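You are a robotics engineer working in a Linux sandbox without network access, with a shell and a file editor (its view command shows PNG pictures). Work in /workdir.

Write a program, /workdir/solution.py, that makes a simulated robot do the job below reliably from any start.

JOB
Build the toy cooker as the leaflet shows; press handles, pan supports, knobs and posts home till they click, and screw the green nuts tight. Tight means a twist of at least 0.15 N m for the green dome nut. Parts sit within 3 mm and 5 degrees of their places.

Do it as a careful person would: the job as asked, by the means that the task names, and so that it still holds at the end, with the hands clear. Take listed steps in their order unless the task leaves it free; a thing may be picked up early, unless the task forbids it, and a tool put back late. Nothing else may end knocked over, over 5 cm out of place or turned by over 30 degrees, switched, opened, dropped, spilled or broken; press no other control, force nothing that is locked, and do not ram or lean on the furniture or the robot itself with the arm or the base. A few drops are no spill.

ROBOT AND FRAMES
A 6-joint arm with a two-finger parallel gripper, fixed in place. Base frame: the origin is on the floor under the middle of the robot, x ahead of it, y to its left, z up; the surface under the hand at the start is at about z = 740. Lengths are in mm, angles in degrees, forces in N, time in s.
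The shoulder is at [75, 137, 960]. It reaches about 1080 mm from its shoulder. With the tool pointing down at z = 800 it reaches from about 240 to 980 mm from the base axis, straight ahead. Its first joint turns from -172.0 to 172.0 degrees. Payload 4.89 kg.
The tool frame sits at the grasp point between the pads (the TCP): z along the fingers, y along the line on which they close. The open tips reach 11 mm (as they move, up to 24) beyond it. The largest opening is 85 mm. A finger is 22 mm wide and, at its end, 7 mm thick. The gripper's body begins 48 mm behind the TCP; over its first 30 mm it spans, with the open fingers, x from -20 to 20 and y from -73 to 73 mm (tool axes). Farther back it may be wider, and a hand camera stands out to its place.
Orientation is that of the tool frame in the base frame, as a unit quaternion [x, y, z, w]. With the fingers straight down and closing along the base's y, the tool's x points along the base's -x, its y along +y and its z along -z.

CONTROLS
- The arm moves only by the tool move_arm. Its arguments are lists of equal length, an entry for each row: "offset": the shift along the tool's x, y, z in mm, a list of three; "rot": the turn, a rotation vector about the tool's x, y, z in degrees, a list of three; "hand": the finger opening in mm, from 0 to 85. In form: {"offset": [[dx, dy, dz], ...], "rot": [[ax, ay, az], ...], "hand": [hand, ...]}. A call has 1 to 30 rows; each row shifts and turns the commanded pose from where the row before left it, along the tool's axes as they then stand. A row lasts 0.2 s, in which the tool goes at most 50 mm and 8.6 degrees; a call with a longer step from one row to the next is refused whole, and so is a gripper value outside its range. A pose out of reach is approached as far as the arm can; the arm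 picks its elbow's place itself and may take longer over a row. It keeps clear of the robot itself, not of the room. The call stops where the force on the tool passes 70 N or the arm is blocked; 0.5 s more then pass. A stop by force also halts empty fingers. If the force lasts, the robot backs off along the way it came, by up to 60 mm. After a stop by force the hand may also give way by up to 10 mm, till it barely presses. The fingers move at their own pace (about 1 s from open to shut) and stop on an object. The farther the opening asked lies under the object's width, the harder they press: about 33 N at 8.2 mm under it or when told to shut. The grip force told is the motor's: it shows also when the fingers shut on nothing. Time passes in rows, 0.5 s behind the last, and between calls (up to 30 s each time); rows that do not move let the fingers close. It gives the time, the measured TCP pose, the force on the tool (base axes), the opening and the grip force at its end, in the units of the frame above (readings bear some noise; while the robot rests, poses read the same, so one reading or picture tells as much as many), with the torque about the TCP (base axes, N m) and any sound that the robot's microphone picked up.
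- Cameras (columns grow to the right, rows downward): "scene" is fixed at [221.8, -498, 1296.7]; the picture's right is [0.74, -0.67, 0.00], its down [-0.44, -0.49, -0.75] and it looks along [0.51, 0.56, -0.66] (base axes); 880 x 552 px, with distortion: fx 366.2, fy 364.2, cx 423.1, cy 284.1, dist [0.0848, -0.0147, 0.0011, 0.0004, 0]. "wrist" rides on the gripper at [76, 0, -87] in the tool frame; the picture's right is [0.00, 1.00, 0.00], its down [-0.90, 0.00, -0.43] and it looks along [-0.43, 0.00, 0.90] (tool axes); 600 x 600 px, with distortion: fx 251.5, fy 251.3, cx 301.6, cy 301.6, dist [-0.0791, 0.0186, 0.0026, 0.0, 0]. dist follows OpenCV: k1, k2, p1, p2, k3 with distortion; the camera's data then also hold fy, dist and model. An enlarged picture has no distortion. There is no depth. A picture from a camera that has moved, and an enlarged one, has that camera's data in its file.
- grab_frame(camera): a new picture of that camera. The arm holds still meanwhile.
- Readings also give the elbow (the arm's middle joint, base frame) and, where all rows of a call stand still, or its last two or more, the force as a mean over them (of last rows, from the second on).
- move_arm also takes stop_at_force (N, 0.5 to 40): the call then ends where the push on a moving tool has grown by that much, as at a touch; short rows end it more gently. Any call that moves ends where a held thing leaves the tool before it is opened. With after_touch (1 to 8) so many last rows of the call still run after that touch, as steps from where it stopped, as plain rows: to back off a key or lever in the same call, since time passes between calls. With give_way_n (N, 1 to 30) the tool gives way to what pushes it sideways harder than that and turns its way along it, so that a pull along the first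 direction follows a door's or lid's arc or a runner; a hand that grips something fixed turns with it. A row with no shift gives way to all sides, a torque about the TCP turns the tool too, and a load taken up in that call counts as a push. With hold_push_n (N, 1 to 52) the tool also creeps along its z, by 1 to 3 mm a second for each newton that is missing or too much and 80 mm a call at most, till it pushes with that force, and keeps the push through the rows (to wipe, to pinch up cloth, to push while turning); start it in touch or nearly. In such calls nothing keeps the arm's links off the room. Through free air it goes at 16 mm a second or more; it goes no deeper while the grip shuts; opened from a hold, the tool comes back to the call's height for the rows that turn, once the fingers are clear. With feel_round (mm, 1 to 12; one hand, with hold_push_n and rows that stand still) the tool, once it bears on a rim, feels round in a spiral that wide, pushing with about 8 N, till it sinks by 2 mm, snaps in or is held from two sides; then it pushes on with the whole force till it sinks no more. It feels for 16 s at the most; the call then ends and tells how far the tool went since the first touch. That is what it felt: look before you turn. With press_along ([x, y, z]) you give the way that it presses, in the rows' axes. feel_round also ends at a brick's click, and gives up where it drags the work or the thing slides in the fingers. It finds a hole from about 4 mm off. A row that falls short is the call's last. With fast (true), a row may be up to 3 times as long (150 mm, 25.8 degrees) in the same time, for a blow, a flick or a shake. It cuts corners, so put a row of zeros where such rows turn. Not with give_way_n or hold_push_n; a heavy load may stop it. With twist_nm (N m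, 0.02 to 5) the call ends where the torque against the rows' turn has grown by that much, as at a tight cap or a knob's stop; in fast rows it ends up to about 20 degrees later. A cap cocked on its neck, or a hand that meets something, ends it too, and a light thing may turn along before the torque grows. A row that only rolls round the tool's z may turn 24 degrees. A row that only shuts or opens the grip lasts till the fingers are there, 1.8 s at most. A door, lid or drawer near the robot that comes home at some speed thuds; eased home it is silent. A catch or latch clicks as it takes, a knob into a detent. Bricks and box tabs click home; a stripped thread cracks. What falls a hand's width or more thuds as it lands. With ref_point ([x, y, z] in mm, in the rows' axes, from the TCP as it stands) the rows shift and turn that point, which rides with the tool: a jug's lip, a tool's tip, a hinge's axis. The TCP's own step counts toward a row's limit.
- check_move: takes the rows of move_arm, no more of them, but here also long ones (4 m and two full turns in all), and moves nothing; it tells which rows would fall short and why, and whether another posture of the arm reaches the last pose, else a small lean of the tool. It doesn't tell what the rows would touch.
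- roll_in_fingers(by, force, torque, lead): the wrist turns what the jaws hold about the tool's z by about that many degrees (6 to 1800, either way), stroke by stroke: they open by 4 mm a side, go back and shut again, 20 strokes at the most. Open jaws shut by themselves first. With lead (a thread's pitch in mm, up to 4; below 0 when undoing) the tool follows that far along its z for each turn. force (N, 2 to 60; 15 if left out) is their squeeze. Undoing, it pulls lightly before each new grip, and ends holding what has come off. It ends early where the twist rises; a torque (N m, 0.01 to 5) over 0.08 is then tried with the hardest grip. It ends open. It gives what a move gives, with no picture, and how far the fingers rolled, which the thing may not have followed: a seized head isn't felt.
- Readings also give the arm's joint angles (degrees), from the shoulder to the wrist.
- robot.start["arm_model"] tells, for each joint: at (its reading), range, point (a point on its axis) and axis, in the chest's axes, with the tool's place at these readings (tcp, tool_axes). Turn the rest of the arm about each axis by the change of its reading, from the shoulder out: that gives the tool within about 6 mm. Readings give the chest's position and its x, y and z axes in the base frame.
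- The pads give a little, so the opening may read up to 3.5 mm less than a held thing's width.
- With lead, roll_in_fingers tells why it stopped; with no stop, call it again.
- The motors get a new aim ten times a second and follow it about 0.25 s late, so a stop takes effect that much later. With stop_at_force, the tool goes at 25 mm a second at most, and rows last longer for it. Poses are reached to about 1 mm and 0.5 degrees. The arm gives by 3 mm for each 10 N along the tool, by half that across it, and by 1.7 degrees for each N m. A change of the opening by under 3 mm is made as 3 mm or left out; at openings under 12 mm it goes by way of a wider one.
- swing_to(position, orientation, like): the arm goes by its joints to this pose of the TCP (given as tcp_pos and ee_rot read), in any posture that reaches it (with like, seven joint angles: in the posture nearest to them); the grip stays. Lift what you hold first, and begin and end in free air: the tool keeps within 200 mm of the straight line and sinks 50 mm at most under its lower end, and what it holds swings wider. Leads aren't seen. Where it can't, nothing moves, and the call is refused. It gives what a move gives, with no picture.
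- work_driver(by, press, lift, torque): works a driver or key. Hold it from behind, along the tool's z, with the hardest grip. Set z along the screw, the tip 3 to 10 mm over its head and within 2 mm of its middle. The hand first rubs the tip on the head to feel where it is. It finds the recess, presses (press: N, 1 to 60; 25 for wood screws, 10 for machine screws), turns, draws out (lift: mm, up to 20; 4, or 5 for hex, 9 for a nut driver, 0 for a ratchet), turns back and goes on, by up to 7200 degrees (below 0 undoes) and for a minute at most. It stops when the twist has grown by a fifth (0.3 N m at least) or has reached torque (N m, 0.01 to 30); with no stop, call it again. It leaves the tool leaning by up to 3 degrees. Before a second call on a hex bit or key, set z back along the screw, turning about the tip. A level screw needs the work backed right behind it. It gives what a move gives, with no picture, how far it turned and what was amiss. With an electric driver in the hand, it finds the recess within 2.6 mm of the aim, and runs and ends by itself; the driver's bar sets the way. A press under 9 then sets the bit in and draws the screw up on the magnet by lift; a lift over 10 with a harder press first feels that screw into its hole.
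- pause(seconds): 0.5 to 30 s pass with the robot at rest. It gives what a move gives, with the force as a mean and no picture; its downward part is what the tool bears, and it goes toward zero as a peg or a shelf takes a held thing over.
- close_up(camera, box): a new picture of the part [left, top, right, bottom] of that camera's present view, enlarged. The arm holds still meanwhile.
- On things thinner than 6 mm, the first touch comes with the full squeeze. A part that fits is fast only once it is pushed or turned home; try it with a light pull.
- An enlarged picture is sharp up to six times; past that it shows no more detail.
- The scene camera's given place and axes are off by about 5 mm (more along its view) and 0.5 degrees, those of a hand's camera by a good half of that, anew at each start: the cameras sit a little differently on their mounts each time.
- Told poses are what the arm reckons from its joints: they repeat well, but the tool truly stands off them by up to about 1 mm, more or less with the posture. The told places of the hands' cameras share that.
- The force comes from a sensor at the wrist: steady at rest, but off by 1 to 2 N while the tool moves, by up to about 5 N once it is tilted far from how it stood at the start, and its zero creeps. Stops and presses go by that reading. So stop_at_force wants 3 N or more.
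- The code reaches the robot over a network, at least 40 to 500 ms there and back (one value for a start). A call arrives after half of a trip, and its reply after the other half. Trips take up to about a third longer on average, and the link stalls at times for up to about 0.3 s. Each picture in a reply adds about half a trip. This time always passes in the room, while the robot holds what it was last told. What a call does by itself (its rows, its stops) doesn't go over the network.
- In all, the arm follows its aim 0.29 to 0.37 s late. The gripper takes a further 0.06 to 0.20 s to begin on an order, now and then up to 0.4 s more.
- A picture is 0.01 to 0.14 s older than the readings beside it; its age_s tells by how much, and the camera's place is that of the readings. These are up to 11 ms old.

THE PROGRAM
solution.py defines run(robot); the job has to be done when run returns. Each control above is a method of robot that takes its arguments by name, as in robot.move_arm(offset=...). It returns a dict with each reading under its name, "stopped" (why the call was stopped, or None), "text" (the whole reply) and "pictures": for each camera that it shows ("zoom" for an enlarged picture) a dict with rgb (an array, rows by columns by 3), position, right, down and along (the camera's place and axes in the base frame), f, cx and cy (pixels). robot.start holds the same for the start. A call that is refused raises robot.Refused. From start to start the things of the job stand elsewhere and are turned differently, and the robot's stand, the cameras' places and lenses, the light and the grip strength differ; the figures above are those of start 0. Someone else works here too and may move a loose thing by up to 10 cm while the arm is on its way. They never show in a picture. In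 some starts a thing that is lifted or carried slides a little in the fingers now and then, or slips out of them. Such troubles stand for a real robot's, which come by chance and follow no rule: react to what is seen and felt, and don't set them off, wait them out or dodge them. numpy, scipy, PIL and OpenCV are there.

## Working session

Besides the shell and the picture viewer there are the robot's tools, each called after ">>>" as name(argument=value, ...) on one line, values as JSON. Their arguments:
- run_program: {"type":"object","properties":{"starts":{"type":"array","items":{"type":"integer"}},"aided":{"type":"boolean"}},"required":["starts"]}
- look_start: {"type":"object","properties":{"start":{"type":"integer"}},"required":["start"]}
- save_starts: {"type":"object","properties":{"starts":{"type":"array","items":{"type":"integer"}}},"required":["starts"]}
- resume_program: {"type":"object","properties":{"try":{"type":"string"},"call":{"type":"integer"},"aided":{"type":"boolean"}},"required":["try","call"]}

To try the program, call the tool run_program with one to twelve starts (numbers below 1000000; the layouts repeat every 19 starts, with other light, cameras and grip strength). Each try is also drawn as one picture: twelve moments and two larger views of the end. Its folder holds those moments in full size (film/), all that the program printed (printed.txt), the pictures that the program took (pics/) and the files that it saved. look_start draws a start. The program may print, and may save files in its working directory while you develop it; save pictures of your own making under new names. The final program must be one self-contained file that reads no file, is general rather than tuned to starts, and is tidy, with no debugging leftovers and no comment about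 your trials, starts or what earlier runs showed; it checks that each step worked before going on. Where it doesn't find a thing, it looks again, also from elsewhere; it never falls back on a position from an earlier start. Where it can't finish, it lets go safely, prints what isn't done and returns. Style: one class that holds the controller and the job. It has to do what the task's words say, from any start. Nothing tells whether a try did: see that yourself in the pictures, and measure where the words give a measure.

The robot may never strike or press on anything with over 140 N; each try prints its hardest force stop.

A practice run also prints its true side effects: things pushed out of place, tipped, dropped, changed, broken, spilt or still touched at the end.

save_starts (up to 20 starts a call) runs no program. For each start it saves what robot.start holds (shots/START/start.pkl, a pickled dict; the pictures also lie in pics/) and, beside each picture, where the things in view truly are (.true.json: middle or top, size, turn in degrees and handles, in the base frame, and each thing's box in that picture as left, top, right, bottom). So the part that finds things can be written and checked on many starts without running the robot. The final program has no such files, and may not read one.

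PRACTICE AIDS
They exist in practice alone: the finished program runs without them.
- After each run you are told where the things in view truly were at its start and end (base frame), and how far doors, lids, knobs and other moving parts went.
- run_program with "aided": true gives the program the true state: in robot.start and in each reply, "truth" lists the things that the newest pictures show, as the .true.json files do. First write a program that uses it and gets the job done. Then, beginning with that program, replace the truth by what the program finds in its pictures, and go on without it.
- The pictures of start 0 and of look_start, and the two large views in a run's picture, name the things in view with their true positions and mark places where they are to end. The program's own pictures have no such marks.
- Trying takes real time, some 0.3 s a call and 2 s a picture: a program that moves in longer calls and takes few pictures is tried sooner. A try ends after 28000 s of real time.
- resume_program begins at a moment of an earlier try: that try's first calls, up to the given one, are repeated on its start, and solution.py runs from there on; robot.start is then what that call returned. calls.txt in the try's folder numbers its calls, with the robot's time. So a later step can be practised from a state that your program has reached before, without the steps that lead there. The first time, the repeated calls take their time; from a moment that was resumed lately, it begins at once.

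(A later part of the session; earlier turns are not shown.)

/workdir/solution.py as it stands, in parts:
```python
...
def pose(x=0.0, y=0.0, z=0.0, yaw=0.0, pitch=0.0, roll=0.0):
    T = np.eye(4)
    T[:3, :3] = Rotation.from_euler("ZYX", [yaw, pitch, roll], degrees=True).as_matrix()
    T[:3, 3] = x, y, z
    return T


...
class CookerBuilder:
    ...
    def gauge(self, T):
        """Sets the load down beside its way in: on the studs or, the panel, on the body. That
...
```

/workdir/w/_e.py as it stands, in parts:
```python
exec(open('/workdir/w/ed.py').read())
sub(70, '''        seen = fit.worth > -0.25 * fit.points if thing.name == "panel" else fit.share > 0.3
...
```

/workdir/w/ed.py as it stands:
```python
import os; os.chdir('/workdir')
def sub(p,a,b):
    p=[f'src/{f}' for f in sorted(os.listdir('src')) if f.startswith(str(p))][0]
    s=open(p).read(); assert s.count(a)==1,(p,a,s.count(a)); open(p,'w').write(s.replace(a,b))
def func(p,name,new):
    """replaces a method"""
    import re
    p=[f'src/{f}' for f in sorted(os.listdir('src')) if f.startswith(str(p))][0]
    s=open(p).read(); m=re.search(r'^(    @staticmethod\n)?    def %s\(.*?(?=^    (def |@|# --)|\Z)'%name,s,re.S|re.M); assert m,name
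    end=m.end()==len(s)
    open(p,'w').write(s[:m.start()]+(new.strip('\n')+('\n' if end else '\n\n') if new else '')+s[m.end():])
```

```bash
cd /workdir; cat src/70_hands*
```

```text
    # ---------------------------------------------------------------------------------- looking

    def look_at(self, thing):
        """Takes a thing's place anew from close by. If it is not there, it is given up for lost."""
        view = self.close_view(carry(thing.pose, self.part_cloud(thing.name)), 18)
        shifts = np.r_[[0 * UP], lathe([(6, 0)], sides=6), lathe([(12, 0)], sides=2)]
        fit = max((self.fit([view], thing.name, shifted(thing.pose, shift), [4, 4, 0, 0, 0, 5],
                            (5, 2.5, 1.2, 0.8), [thing])
                   for shift in carry(pose(yaw=yaw_of(self.footing(thing))), shifts)),
                  key=lambda fit: fit.merit)
        self.debug("look", thing.name, untwist(inverse(self.footing(thing)) @ fit.pose @ inverse(thing.rest.pose)), "share %.2f" % fit.share, fit.worth, fit.points)
        self.record("look", [view], thing.name, thing.pose, fit.pose)
        if fit.share > 0.35 or fit.share > 0.25 and apart(fit.pose, thing.pose)[0] < 3:
            thing.pose = fit.pose
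        elif not thing.examined:
            self.give_up(thing, "is not where it was")
        thing.examined = False

    def give_up(self, thing, why):
        """Strikes a thing off the list, so that it will be sought again."""
        self.things, self.lost = self.others(thing), thing
        raise Setback(f"the {thing.name} {why}")

    def load_view(self):
        return self.close_view(carry(self.tool() @ self.held.pose, self.part_cloud(self.held.name)), 14)

    def fit_load(self, view, slides, spread, reaches=(5, 2.5, 1.2, 0.7)):
        """The best fit of the load, as a pose in the hand. It is tried after each of these slides
        between the pads: level, along the fingers and swung."""
        held, tool = self.held, self.tool_in(view)
        lean = np.degrees(np.arctan2(-tool[2, 0], -tool[2, 2]))
        pads = tool @ pose(z=finger_tip(held.hold.width) - 6, pitch=lean)
        guesses = [shifted(pads @ pose(x, pitch=swing) @ inverse(pads) @ tool @ held.pose, z * tool[:3, 2])
                   for x, z, swing in slides]
        fit = max((self.fit([view], held.name, T, spread, reaches, axes=pads) for T in guesses),
                  key=lambda fit: fit.merit)
        self.debug("load", held.name, untwist(inverse(pads) @ fit.pose @ inverse(tool @ held.pose) @ pads).round(1), round(fit.share, 2), fit.worth, fit.points)
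        self.record("load", [view], held.name, tool @ held.pose, fit.pose)
        fit.pose = inverse(tool) @ fit.pose
        return fit

    def look_at_load(self):
        """Takes anew how the load lies in the fingers: about as it was or, if it clearly fits
        better so, slid or swung between the pads."""
        held, view = self.held, self.load_view()
        across, up, roll, pitch, yaw = ((0.7, 3, 3, 3, 3) if held.name == "spout"
                                        else (1.5, 1.5, 0.7, 1.5, 1.5))
        swing = 4.0 if KINDS[held.name].span > 45 else 0.7
        fit = self.fit_load(view, [(0, 0, 0)], [across, 1, up, roll, pitch, yaw], (3, 1.5, 0.7))
        loose = [0 if held.name == "nut" else 2 * across, 1, 4, roll, swing, yaw]
        for slides in ([(0, 0, 0)], [(0, z, 0) for z in (5, 10, 15, 20, 25, -5, -10, -15)],
                       [(0, 3, 3 * swing), (0, 3, -3 * swing)]):
            other = self.fit_load(view, slides, loose)
            if other.merit > fit.merit + 0.3 * fit.points:
                fit = other
        if fit.share > 0.25:
            held.pose = fit.pose

    def look_across(self):
        """Fits the load where its depth in the fingers is known."""
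        return self.fit_load(self.load_view(), [(x, 0, 0) for x in (0, -5, 5)], [3, 1, 0, 0.7, 0, 1.5])

    def look_at_body(self):
        """Takes the body's place anew, as the hand's camera sees it from here; tells how much of
        its outline is where it should be."""
        body, view = self.find("body"), self.wide_view()
        fit = self.fit([view], "body", body.pose, [2, 2, 1, 0, 0, 0.7], (3, 1.5, 0.8), [body])
        self.debug("body", untwist(inverse(body.pose) @ fit.pose), "share %.2f" % fit.share)
        self.record("body", [view], "body", body.pose, fit.pose)
        if fit.share > 0.25:
            self.shift(body, fit.pose)
        return fit.share

    def follow_body(self):
        """Finds the body again from higher up, with the load in hand."""
        body, here, views = self.find("body"), self.aim, []
        for yaw in (0, 70, -70):
            T = pose(*here[:3, 3], yaw=yaw) @ shifted(here, -here[:3, 3])
            T = self.raised(T, max(here[2, 3] + 40, body.pose[2, 3] + 150))
            if self.clearance(T, self.opening, load=True) > 10:
                self.travel(T)
                views.append(self.wide_view())
        if not self.locate(body, views or [self.wide_view()]):
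            raise Setback("the body is not in sight")

    def sits(self, thing, all_round=False):
        """Whether pictures, from here or from all round, show a part in its seat."""
        what = KINDS[thing.name]
        views = (self.look_round(carry(thing.pose, what.middle), what.span) if all_round
                 else [self.close_view(carry(thing.pose, self.part_cloud(thing.name)), 10)])
        fit = self.fit(views, thing.name, thing.pose, [0.7, 0.7, 2, 2, 2, 2], (3, 1.5, 0.8), [thing])
        aside, height, angle = self.slip(thing, fit.pose)
        self.debug("sits", thing.name, np.array([aside, height, angle]), "share %.2f" % fit.share, fit.worth, fit.points)
        self.record("built", views, thing.name, thing.pose, fit.pose)
        seen = (fit.worth > -0.25 * fit.points if thing.name == "panel"
                else fit.share > (0.5 if all_round else 0.3))
        return seen and aside < 2.5 and height < (2.5 if thing.name == "nut" else 4) and angle < 4

    # --------------------------------------------------------------------------------- handling

    def take(self, thing, hold):
        """Picks a thing up and lifts it clear, unless a close look shows that there is no room."""
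        self.opening = hold.ajar
        self.travel(self.lookout(thing, self.footing(thing) @ hold.approach))
        self.look_at(thing)
        if self.room_to_take(thing, hold) < 0:
            return
        T = self.footing(thing) @ hold.approach
        back = self.lookout(thing, T)
        self.move(back, still=1)
        if self.move(T, stop_at_force=8):
            self.debug("stopped short", untwist(inverse(self.tool()) @ T))
            self.blocked.append(T)
            self.move(back)
            self.give_up(thing, "is in the fingers' way")
        self.trim(T, within=1.2)
        off = (inverse(self.tool()) @ T)[:3, 3] * [1, 0, 1]
        self.set_fingers(hold.width - 10)
        self.debug("grip", thing.name, "lean", hold.lean, "skew", hold.skew, "off", off, "width", self.now["grip_width"], "force", self.now["gripper_force"], self.now["wrist_force"])
        if not self.gripping(hold) or self.now["grip_width"] > hold.width + 4:
            self.set_fingers(hold.ajar)
            self.move(back)
            self.give_up(thing, "did not come between the fingers as meant")
        self.things = self.others(thing)
        self.held = SimpleNamespace(name=thing.name, hold=hold, origin=thing,
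                                    pose=pose(*off) @ inverse(hold.pose) @ thing.rest.pose)
        self.lift(30)

    def lift(self, height):
        """Lifts the load off what bears it. If it holds fast there, it is let go."""
        if self.move(shifted(self.aim, height * UP), step=3, stop_at_force=10):
            self.push(2)
            thing = self.thing(self.held.name, self.tool() @ self.held.pose)
            self.let_go(thing)
            self.leave(thing)
            self.give_up(thing, "is stuck")

    def let_go(self, thing):
        """Opens the fingers on the load, which from now on is this thing."""
        held, self.held = self.held, None
        self.things.append(thing)
        self.set_fingers(held.hold.ajar)
        self.aim = self.tool()

    def leave(self, thing):
        """Draws the open hand back from a thing, then up."""
        back = self.aim @ pose(z=-40)
        up = self.raised(back, max(back[2, 3], self.lookout(thing, self.aim)[2, 3]))
        self.send(self.line(self.aim, back, 15) + self.line(back, up, 25), still=3)

    def over(self, T, height):
        """The tool's pose that holds the load so high over the pose T."""
        return shifted(T, height * UP) @ inverse(self.held.pose)

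    def height(self, T):
        """How high the load is over the pose T."""
        return (self.tool() @ self.held.pose)[2, 3] - T[2, 3]

    def push(self, force, **options):
        """Presses straight down, then eases off. Tells whether feeling round found a way in."""
        down = (-self.aim[2, :3]).round(4).tolist()
        sank = self.send([], still=5, hold_push_n=force, press_along=down, **options)
        self.send([], still=4, hold_push_n=2, press_along=down)
        return sank

    def lay_down(self, T, host=None, doubt=False):
        """Lays the load down at the pose T, and looks how it lies if that is in doubt."""
        self.travel(self.over(T, 25))
        self.look_at_load()
        if host:
            self.lower(self.over(T, 18))
            self.trim(self.over(T, 18))
        else:
            self.move(self.over(T, self.height(T)))
        self.move(shifted(self.aim, -(self.height(T) + 4) * UP), step=3, stop_at_force=4)
        self.debug("laid", self.height(T), self.now["stopped"], self.now["wrist_force"])
        thing = self.thing(self.held.name, T, host)
        self.let_go(thing)
        self.leave(thing)
        if doubt or self.footing(thing)[2, 2] < 0.9:
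            self.things = self.others(thing)
            self.examine(thing.name, [T])

    def drag(self, thing):
        """Slides a thing that no grip gets at over the table, and looks how it then lies."""
        if self.sunk(thing.name, thing.pose) > 8:
            raise Setback(f"the {thing.name} stands in a hole where no grip gets at it")
        T, shift = self.stroke(thing)
        self.set_fingers(0)
        self.travel(shifted(T, 25 * UP))
        if self.move(shifted(T, -4 * UP), step=2, stop_at_force=3):
            self.move(shifted(self.aim, -2 * UP))
        self.debug("drag", thing.name, shift, self.tool()[2, 3] - T[2, 3], self.now["wrist_force"])
        self.move(shifted(self.aim, shift), step=3, stop_at_force=12)
        self.debug("dragged", self.tool()[:3, 3] - T[:3, 3], self.now["wrist_force"])
        self.move(shifted(self.aim, 50 * UP))
        self.things, self.opening = self.others(thing), 85.0
        self.examine(thing.name, [shifted(thing.pose, share * shift) for share in (0.8, 0)])

    def hover(self, seat):
        """Brings the load over its seat and looks at both; gives the pose that it is to take."""
        held = self.held
        for tries in range(3):
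            place, _ = self.best_seat(held.name, seat, held.pose, held.hold.ajar)
            if place is None:
                raise Setback(f"no room at the seat of the {held.name}")
            self.travel(self.over(self.find("body").pose @ place, KINDS[held.name].entry + 24))
            self.look_at_load()
            if self.look_at_body() > (0.25 if tries else 0.5):
                return self.find("body").pose @ place
            self.follow_body()
        raise Setback("the body is not where it was")

    def gauge(self, T):
        """Sets the load down beside its way in: on the studs or, the panel, on the body. That
        presses it level and tells its depth in the fingers, which pictures leave open. Gives the
        fit of a picture that is taken afterwards."""
        held, entry = self.held, KINDS[self.held.name].entry
        if held.name == "panel":
            beside, level = shifted(T, -24 * self.find("body").pose[:3, 1]), 0.0
        else:
            beside, level = max((shifted(T, side * self.aim[:3, 1]) for side in (-7, 7)),
                                key=lambda S: self.clearance(self.over(S, entry), held.hold.ajar)), entry
        self.move(self.over(beside, max(self.height(T), entry + 12)))
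        self.lower(self.over(beside, level + 22))
        if not self.move(self.over(beside, level - 14), step=4, stop_at_force=5):
            self.move(self.over(beside, entry + 24), step=10)
            raise Setback(f"the {held.name} met nothing beside its seat")
        self.push(6)
        self.status("gauged", T)
        off = inverse(T) @ self.tool() @ held.pose
        held.pose = inverse(self.tool()) @ T @ pose(*off[:2, 3], level, yaw_of(off))
        self.move(shifted(self.aim, (entry + 12 - level) * UP), step=20)
        fit = self.look_across()
        if fit.share > 0.3:
            held.pose = fit.pose
        return fit

    def enter_small(self, T):
        """Lowers a small part into its seat, as far as the finger tips stay clear; a nut, to the
        start of its thread. A low part that bears on the rim feels round. A tall one would only
        swing in the fingers, so it is lifted and tried a little to the side."""
        name, clicks = self.held.name, self.clicks
        entry, tall, inside = KINDS[name].entry, name in ("spout", "post"), 7 if name == "nut" else 4.5
        floor = max(T[2, 3], self.find("body").pose[2, 3]) + 1.2

        def leeway():
            return carry(self.tool(), self.hand_cloud(self.now["grip_width"]))[:, 2].min() - floor

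        def under(height):
            return self.height(T) < height or self.clicks > clicks or leeway() < 1

        if name == "nut":
            self.gauge(T)
        for nudge in NUDGES if tall else NUDGES[:1]:
            above = self.over(shifted(T, T[:3, :2] @ nudge), entry + 4)
            self.lower(above)
            self.trim(above)
            self.status("above", T)
            self.move(shifted(self.aim, -min(entry + 7, leeway()) * UP), step=3, stop_at_force=4)
            self.status("down", T)
            if not under(1.5):
                self.push(8)
                self.status("pushed", T)
            if under(entry - 4):
                break
        if not under(inside) and under(entry - 4 if tall else entry + 6):
            if self.push(10, feel_round=3.5) and name == "nut":
                inside = entry
            self.status("felt", T)
        return under(inside)

    def enter_long(self, T):
        """Lowers a long part into its seat. It swings in the fingers if an end catches, so it is
        looked at when just inside, and else lifted and tried a little to the side."""
        entry = KINDS[self.held.name].entry
        for nudge in NUDGES:
            before = self.gauge(T)
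            above = shifted(T, T[:3, :2] @ nudge)
            self.lower(self.over(above, entry + 3))
            self.trim(self.over(above, entry + 3), lever=130)
            self.status("above", T)
            self.move(shifted(self.aim, -9 * UP), step=1.5, stop_at_force=4)
            self.status("down", T)
            after = self.look_across()
            level = after.share >= 0.5 * before.share and apart(after.pose, before.pose)[0] < 2.5
            if self.height(T) < entry - 4 and (level or before.share < 0.3):
                self.move(shifted(self.aim, -(self.height(T) + 3) * UP), step=4, stop_at_force=6)
                self.status("further", T)
                if self.height(T) < 3:
                    return True
            self.lift(entry + 24 - self.height(T))
            self.look_at_load()
        return False

    def put(self, seat):
        """Brings the load to its seat, sets it in and looks whether it sits."""
        name, what = self.held.name, KINDS[self.held.name]
        T = self.hover(seat)
        clicks = self.clicks
        if not (self.enter_long(T) if what.span > 200 else self.enter_small(T)):
            self.lift(what.entry + 24 - self.height(T))
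            raise Setback(f"the {name} did not go into its seat")
        self.status("pressed", T)
        thing = self.thing(name, T, self.find("body"), seat)
        self.let_go(thing)
        if name != "nut":
            self.leave(thing)
            thing.done = self.clicks > clicks or not what.clicks
            if not self.sits(thing, all_round=name == "panel"):
                self.give_up(thing, "does not sit as it should")
        return thing

    def press_home(self, thing):
        """Presses on a part's top with the shut fingers till it clicks."""
        top = carry(thing.pose, KINDS[thing.name].corners)[:, 2].max()
        poses = [pose(*thing.pose[:2, 3], top + finger_tip(0), yaw_of(self.aim) + 180 + yaw) @ DOWN
                 for yaw in sorted(range(-180, 180, 30), key=abs)]
        T = max(poses, key=lambda T: min(self.clearance(T, 0, [thing], close=True), 10))
        self.set_fingers(0)
        self.travel(shifted(T, 14 * UP))
        self.move(shifted(T, -3 * UP), step=3, stop_at_force=6)
        clicks = self.clicks
        for force in (20, 35, 50):
            if self.clicks == clicks:
                self.push(force)
                self.debug("top press", force, self.tool()[2, 3] - T[2, 3], self.now["wrist_force"], self.clicks - clicks)
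        height = self.tool()[2, 3] - T[2, 3]
        self.move(shifted(self.aim, 40 * UP))
        if self.clicks == clicks and not -4 < height < 2:
            self.give_up(thing, "did not click home")

    def screw(self, nut):
        """Screws a nut down on its stud till it is tight."""
        body, hold = self.find("body"), grip(2 * DOME[0][0], 6.5, 0)
        self.opening = hold.ajar
        home = nut.examined and self.slip(nut, body.pose @ nut.seat)[1] < 2
        if apart(self.aim, nut.pose)[0] > 45:
            place, _ = self.best_seat("nut", nut.seat, inverse(hold.pose), hold.ajar)
            if place is None:
                raise Setback("no room at the nut")
            self.travel(shifted(body.pose @ place @ hold.pose, 50 * UP))
            if self.look_at_body() < 0.25:
                raise Setback("the body is not where it was")
        nut.pose = body.pose @ nut.seat
        T = pose(*nut.pose[:3, 3], yaw_of(self.aim) + 180) @ hold.pose
        for _ in range(6):
            self.lower(T)
            self.trim(T, within=0.7)
            self.call("roll_in_fingers", by=1800, force=20, torque=0.25, lead=1.0)
            self.aim = self.tool()
            self.debug("rolled", {k: v for k, v in self.now.items() if k in ("stopped", "tcp_pos", "grip_width")}, self.now["text"].split("fingers rolled")[-1][:22].split())
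            if self.now["stopped"]:
                break
        tight = "torque asked" in (self.now["stopped"] or "")
        self.leave(nut)
        if not (tight and (home or self.sits(nut))):
            self.give_up(nut, "is not screwed home")
```

```bash
cd /workdir; cat src/10_head*; cat src/80_job*; cat src/dev_stud.py; cat w/t_shift.py; cat w/build.sh; cat w/final.py
```

```text
"""Builds the toy cooker from its parts, as the leaflet shows.

Lengths are in mm and angles in degrees. A pose is a 4 x 4 matrix. A shape is a list of convex
solids, each given by its corners; the same shapes serve to find things in the hand camera's
pictures and to keep the hand clear of them.

The robot first surveys the table and calibrates its hand camera on the cooker's body. For each
step it then looks at the part from close by, takes it, looks at it in the fingers and at the body,
sets it in by feel and checks that it sits. After a setback it takes stock of the table anew.
"""
import contextlib
import itertools
from types import SimpleNamespace

import cv2
import numpy as np
from scipy import ndimage
from scipy.optimize import least_squares
from scipy.spatial.transform import Rotation


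# ----------------------------------------------------------------------------------------- poses

def pose(x=0.0, y=0.0, z=0.0, yaw=0.0, pitch=0.0, roll=0.0):
    T = np.eye(4)
    T[:3, :3] = Rotation.from_euler("ZYX", [yaw, pitch, roll], degrees=True).as_matrix()
    T[:3, 3] = x, y, z
    return T


def twist(v):
    """The pose for a shift and a rotation vector."""
    T = np.eye(4)
    T[:3, :3] = cv2.Rodrigues(np.radians(np.asarray(v[3:], float)))[0]
    T[:3, 3] = v[:3]
    return T


def untwist(T):
    """The shift and the rotation vector of a pose."""
    return np.r_[T[:3, 3], Rotation.from_matrix(T[:3, :3]).as_rotvec(degrees=True)]


def inverse(T):
    S = np.eye(4)
    S[:3, :3] = T[:3, :3].T
    S[:3, 3] = -T[:3, 3] @ T[:3, :3]
    return S


def carry(T, points):
    """Points that are given in the frame T, as seen from outside it."""
    return np.asarray(points, float) @ T[:3, :3].T + T[:3, 3]


def shifted(T, shift):
    S = T.copy()
    S[:3, 3] += shift
    return S


def yaw_of(T):
    return np.degrees(np.arctan2(T[1, 0], T[0, 0]))


def apart(A, B):
    """Distance and angle between two poses."""
    v = untwist(inverse(A) @ B)
    return np.linalg.norm(v[:3]), np.linalg.norm(v[3:])


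UP = np.array([0.0, 0.0, 1.0])
DOWN = pose(pitch=180)
FAR = 90.0  # Distances beyond this do not matter.
WRIST_RADIUS, FOREARM_RADIUS = 46.0, 63.0

    # -------------------------------------------------------------------------------------- job

    def fetch(self, name, seat):
        """Gets a part into the hand, in a grip that serves for its seat."""
        for _ in range(7):
            loose = [t for t in self.things[::-1] if t.name == name and t.seat is None]
            if not loose:
                raise Setback(f"the {name} is not in sight")
            plan = next(filter(None, (self.plan(thing, seat) for thing in loose)), None)
            if plan is None:
                if not any(self.seat_grips(loose[0], rest, seat, 1.5, 25) for rest in KINDS[name].rests):
                    raise Setback(f"no room at the seat of the {name}")
                self.drag(loose[0])
                continue
            self.take(plan.thing, plan.hold)
            if self.held and plan.layby is None:
                return
            if self.held:
                self.lay_down(plan.layby)
        raise Setback(f"no way to take the {name} to its seat")

    def do_step(self, name, seat):
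        """Gets a part fast in its seat, from wherever things stand."""
        if not self.surveyed:
            self.survey()
        if self.unsure and not self.held:
            self.take_stock()
        thing = next((t for t in self.things if t.seat is seat), None)
        if thing is None:
            if not self.held:
                self.fetch(name, seat)
            thing = self.put(seat)
        if thing.done:
            return
        if name == "nut":
            self.screw(thing)
        elif KINDS[name].clicks:
            self.press_home(thing)
        elif not (thing.examined or self.sits(thing, all_round=True)):
            self.give_up(thing, "has left its seat")
        thing.done, thing.examined = True, False

    def recover(self, keep):
        """Gets the hand free after a setback. A load is kept, or put back where it was taken."""
        self.aim, self.unsure = self.tool(), True
        if self.held and not keep:
            origin = self.held.origin
            self.lay_down(origin.pose, origin.host, doubt=origin.host is None)
        if not self.held:
            self.set_fingers(max(self.opening, 24))
            self.move(self.raised(self.aim, max(self.aim[2, 3], self.table_z + 200)), step=20)

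    def persist(self, name, seat, tries=8):
        """Keeps at a step through setbacks; tells whether it got done."""
        for left in reversed(range(tries)):
            try:
                self.do_step(name, seat)
                return True
            except (Setback, self.robot.Refused) as trouble:
                print(f"Setback at the {name}: {trouble}")
                self.debug("SETBACK", trouble)
                self.checkpoint()
            with contextlib.suppress(Setback, self.robot.Refused):
                self.recover(keep=left and (left % 2 or name in ("post", "panel")))
        return False

    def withdraw(self):
        """Sets down whatever is still in the hand, and takes the hand clear."""
        with contextlib.suppress(Setback, self.robot.Refused):
            if self.held:
                self.move(shifted(self.aim, (self.table_z - self.aim[2, 3]) * UP), stop_at_force=4)
                thing = self.thing(self.held.name, self.tool() @ self.held.pose)
                self.let_go(thing)
                self.leave(thing)
            self.travel(pose(540, -30, self.table_z + 330) @ DOWN)

    def open_steps(self):
        """The steps that are still to do, in their order."""
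        return [(name, seat) for name, seat in STEPS
                if not any(t.seat is seat and t.done for t in self.things)]

    def work(self):
        """Does the open steps in their order, and again any that come undone."""
        for _ in range(2 * len(STEPS)):
            self.debug("=====", len(STEPS) - len(self.open_steps()), *[name for name, _ in self.open_steps()[:1]])
            if not (self.open_steps() and self.persist(*self.open_steps()[0])):
                break
            self.checkpoint()

    def build(self):
        """Builds the cooker, and looks at the end whether the parts that nothing holds still sit."""
        self.work()
        if not self.open_steps():
            for name in UNFASTENED:
                self.find(name).done = False
            self.work()
        self.withdraw()
        if self.open_steps():
            print("Not done:", ", ".join(name for name, _ in self.open_steps()))

def run(robot):
    b = CookerBuilder(Counted(robot)); out = []
    for i in (10, 11, 13): b.persist(*STEPS[i])
    for j in (14, 15):
        seat = STEPS[j][1]
        if not b.held: b.fetch("nut", seat)
        body = b.find("body")
        for yaw in range(0, 360, 72):
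            try:
                place = seat @ pose(yaw=yaw + 36 * (j - 14))
                S = b.over(body.pose @ place, 32)
                if b.joints_for(S) is None or abs(b.joints_for(S)[5]) > 150 or b.clearance(b.over(body.pose @ place, 6), 40) < 3: continue
                b.travel(S); b.look_at_load(); b.look_at_body()
                T = body.pose @ place
                b.gauge(T)
                b.lower(b.over(shifted(T, -20 * b.aim[:3, 0]), 13))
                view = b.close_view(np.r_[carry(T, [[0, 0, 4]]), carry(b.tool() @ b.held.pose, b.part_cloud("nut"))], 8)
                b.record("stud", [view], "nut", T, b.tool() @ b.held.pose)
                n = b.robot.n
                above = b.over(T, 12); b.move(above); b.trim(above)
                ts = robot.grab_frame(camera="scene")["truth"] + robot.grab_frame(camera="wrist")["truth"]
                near = lambda name: np.array(min((t["centre"] for t in ts if t["name"] == name), key=lambda c: np.hypot(*(c[:2] - T[:2, 3]))))
                R = b.tool()[:3, :3]
                true = (near("grooved post") - near("green dome nut")) * [1, 1, 0] @ R
                told = (T[:3, 3] - (b.tool() @ b.held.pose)[:3, 3]) * [1, 1, 0] @ R
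                out.append((n, true[:2], told[:2], near("green dome nut")[2] - (b.tool() @ b.held.pose)[2, 3]))
                b.move(shifted(b.aim, 25 * UP))
            except Setback as e:
                b.debug("setback", e)
                if not b.held: break
    pickle.dump(out, open("stud.pkl", "wb"))
    print(len(out), np.mean([t - s for _, t, s, _ in out], 0))
import re,glob,numpy as np,sys
from scipy.spatial.transform import Rotation as R
rows=[]
for run in sorted(sum((glob.glob('runs/'+p) for p in sys.argv[1:]),[])):
    try: L=open(run+'/log.txt').read().split('\n'); t=open(run+'/replies.txt').read().split('\n-- ')
    except: continue
    rep={int(b.lstrip('- ').split()[0]):b for b in t}
    g=lambda n,k: np.array(eval(re.search(k+r': (\[.*?\])',rep[n]).group(1)))
    nut=False
    for l in L:
        if '=====' in l: nut='nut' in l
        m=re.match(r'\[(\d+) \d+\] (above|down|pressed) off \[(.*?)\]',l)
        if not(m and nut): continue
        n=int(m.group(1)); v=np.array(m.group(3).split(),float)
        if m.group(2)=='above': a,va=n,v
        elif m.group(2)=='down': z=v[2]
        else:
            Rt=R.from_quat(g(a,'ee_rot')); d=Rt.inv().apply(g(n,'tcp_pos')-g(a,'tcp_pos'))
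            ds=(v-va)[:2]; 
            # frame change seat -> tool from the two readings of the same shift is ill-posed; report the tool-frame shift and the size of the aim's miss
            rows.append([d[0],d[1],np.hypot(*va[:2]),np.hypot(*v[:2]),z,*(g(n,'tcp_pos')-g(a,'tcp_pos'))[:2]])
            if run.endswith(('start102','start134')): print(run,np.round(rows[-1],2))
rows=np.array(rows); print(len(rows),'mean',rows.mean(0).round(2),'sd',rows.std(0).round(2))
s=np.hypot(rows[:,0],rows[:,1]); print('shift pct',np.percentile(s,[25,50,75,90,97]).round(2),'rim',(rows[:,4]>6.8).mean().round(2))
#!/bin/bash
cd /workdir; cat src/[1-8]0_*.py src/dev_tail.py "$@" > solution.py; python3 -m py_compile solution.py && wc -l solution.py
# builds the final single file from the sources
import glob,re,sys
text=''.join(open(f).read() for f in sorted(glob.glob('/workdir/src/[1-8]0_*.py')))
lines=[l for l in text.split('\n') if not re.match(r'\s*self\.(debug|record|status|checkpoint)\(',l)]
text='\n'.join(lines).rstrip('\n')+'\n\n\ndef run(robot):\n    CookerBuilder(robot).build()\n'
text=re.sub(r'\n{4,}','\n\n\n',text)
out=sys.argv[1] if len(sys.argv)>1 else '/workdir/w/final_solution.py'
open(out,'w').write(text); compile(text,out,'exec')
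print(out,len(text.split('\n')),'lines')
```

```bash
cd /workdir; grep -n "NUDGES =\|UNFASTENED =\|^[A-Z_, ]* = " src/20_shapes* src/30_arm* src/40_vision* src/50_survey* src/60_plan* | cut -c1-170; grep -n -B2 -A4 '"nut"' src/20_shapes* | head -90
```

```text
src/20_shapes.py:60:PEGS = solids("wood", *[lathe([(4, 0), (4, 8.6), (2.7, 10)], x, y, 16)
src/20_shapes.py:104:    T = (pose(z=width / 2, roll=tilt)
src/20_shapes.py:113:LEANS = (0, -12, 12, -21, 21, -28, 28, -34, 34, -42, 42)
src/20_shapes.py:114:ANY_YAW = range(0, 360, 15)
src/20_shapes.py:144:        T = shifted(hold.pose, ahead * level + up * UP)
src/20_shapes.py:182:HANDLE = lathe([(11.9, 0), (11.9, 15), (11.1, 17.2), (9, 18)])
src/20_shapes.py:183:DOME = [(12.9, 0)] + [(12.9 * np.cos(a), 12 + 13.5 * np.sin(a)) for a in np.linspace(0, 1.5, 7)]
src/20_shapes.py:184:SPOUT_GRIPS = (tipping(18.6, -5) + grips(18.6, 2, at=-16, cost=8, skews=(0, -15, 15))
src/20_shapes.py:187:SUPPORT_GRIPS = (grips(30, 3, range(45, 360, 90), (0,)) + grips(57.6, 2.5, range(0, 360, 90), cost=6)
src/20_shapes.py:189:ARM_GRIPS = [g for yaw in range(0, 360, 90) for ahead in (-27, 27)
src/20_shapes.py:191:RAIL_GRIPS = (grips(34, 2, ahead=-20)
src/20_shapes.py:193:KINDS = {
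src/20_shapes.py:241:STEPS = (("sink", pose(-85, -35, -18)), ("spout", pose(-85, 25)),
src/20_shapes.py:249:FIXTURES = ("body", "leaflet", "block")
src/20_shapes.py:250:LOOSE = ("rail", "ring", "sink", "support", "spout", "knob", "red handle", "blue handle", "nut")
src/20_shapes.py:251:UNFASTENED = ("sink", "spout")
src/20_shapes.py:252:RACKED = (("post", pose(-90, -25, 20, yaw=90)), ("post", pose(0, -25, 20, yaw=90)),
src/20_shapes.py:254:NUDGES = ((0, 0), (-1.3, 0), (1.3, 0), (0, -1.1), (0, 1.1), (-2.6, 0), (2.6, 0), (-3.9, 0), (3.9, 0))
src/20_shapes.py:257:BULK = {
src/20_shapes.py:275:PAINTS = {
src/20_shapes.py:292:CHANGES = np.array([(changes[0], changes[-1]) for _, changes in PAINTS.values()])
src/30_arm.py:84:    FACES = np.r_[lathe([(1, 0)], sides=12), [UP, -UP], lathe([(0.9, 0.436)], sides=4)]
src/30_arm.py:176:        T = pose(*self.now["tcp_pos"])
src/30_arm.py:240:            S = shifted(T, (z - T[2, 3]) * UP + (pull + more) * inward / np.linalg.norm(inward))
src/40_vision.py:7:        T = pose(*picture["position"])
src/40_vision.py:15:        K = np.array([[picture["f"], 0, picture["cx"]],
src/40_vision.py:272:            T = frame @ twist(v) @ local
src/50_survey.py:149:                T = (pose(*body.pose[:3, 3], yaw=heading + yaw, pitch=180 + share * lean)
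src/50_survey.py:165:            T = spots[0][1] if spots else body.pose
src/50_survey.py:336:            S = S @ pose(*what.middle) @ change @ pose(*-what.middle)
src/50_survey.py:366:                T = fit.pose
src/60_plan.py:19:        T = self.footing(thing) @ hold.approach
src/60_plan.py:34:            T = body.pose @ place @ inverse(load)
src/60_plan.py:64:                T = self.footing(thing) @ hold.approach
src/60_plan.py:93:                T = pose(*spot[:2], self.table_z, yaw) @ stance
223-    "blue handle": kind(solids("blue", HANDLE) + bore(4.3, 0, -1), "blue", 0, round_rests(12, 18),
224-                        entry=10, clicks=True),
225:    "nut": kind(solids("green", lathe(DOME)) + bore(3.3, 0, -1), "green", 0, round_rests(13, 25.5, False),
226-                entry=8, count=2),
227-    "post": kind(solids("wood", slab(22, 6.6, 0, 90, y=-6.6), slab(22, 6.6, 0, 90, y=6.6),
228-                        slab(12, 8, 0, 90), slab(16, 12, -15, 0))
229-                 + solids("stud", lathe([(3, 90), (3, 108), (2, 109)])), "wood", 180,
--
246-         ("post", pose(-132, 78)), ("post", pose(132, 78)),
247-         ("panel", pose(0, 78)), ("rail", pose(0, 78, 90)),
248:         ("nut", pose(-132, 78, 100)), ("nut", pose(132, 78, 100)))
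249-FIXTURES = ("body", "leaflet", "block")
250:LOOSE = ("rail", "ring", "sink", "support", "spout", "knob", "red handle", "blue handle", "nut")
251-UNFASTENED = ("sink", "spout")
252-RACKED = (("post", pose(-90, -25, 20, yaw=90)), ("post", pose(0, -25, 20, yaw=90)),
253-          ("panel", pose(0, 25, 4)))
254-NUDGES = ((0, 0), (-1.3, 0), (1.3, 0), (0, -1.1), (0, 1.1), (-2.6, 0), (2.6, 0), (-3.9, 0), (3.9, 0))
```

```bash
cd /workdir; python3 - <<'E'
exec(open('/workdir/w/ed.py').read())
sub(20,'(-3.9, 0), (3.9, 0))\n','(-3.9, 0), (3.9, 0))\nNUT_OFFSET = 1.2  # A held nut lies this much farther along the tool\'s x than its outline tells.\n')
sub(70,'''        if name == "nut":
            self.gauge(T)
        for nudge''','''        if name == "nut":
            self.gauge(T)
            self.held.pose = pose(NUT_OFFSET) @ self.held.pose
        for nudge''')
E
python3 w/final.py /workdir/solution.py; python3 -m pyflakes solution.py 2>/dev/null | head; grep -n "open(\|pickle\|debug\|truth" solution.py | head; sed -n 60,90p <(grep -n "^class \|^def " solution.py); grep -n "^class " solution.py
```

```text
/workdir/solution.py 1994 lines
371:class Setback(Exception):
375:class CookerBuilder:
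```

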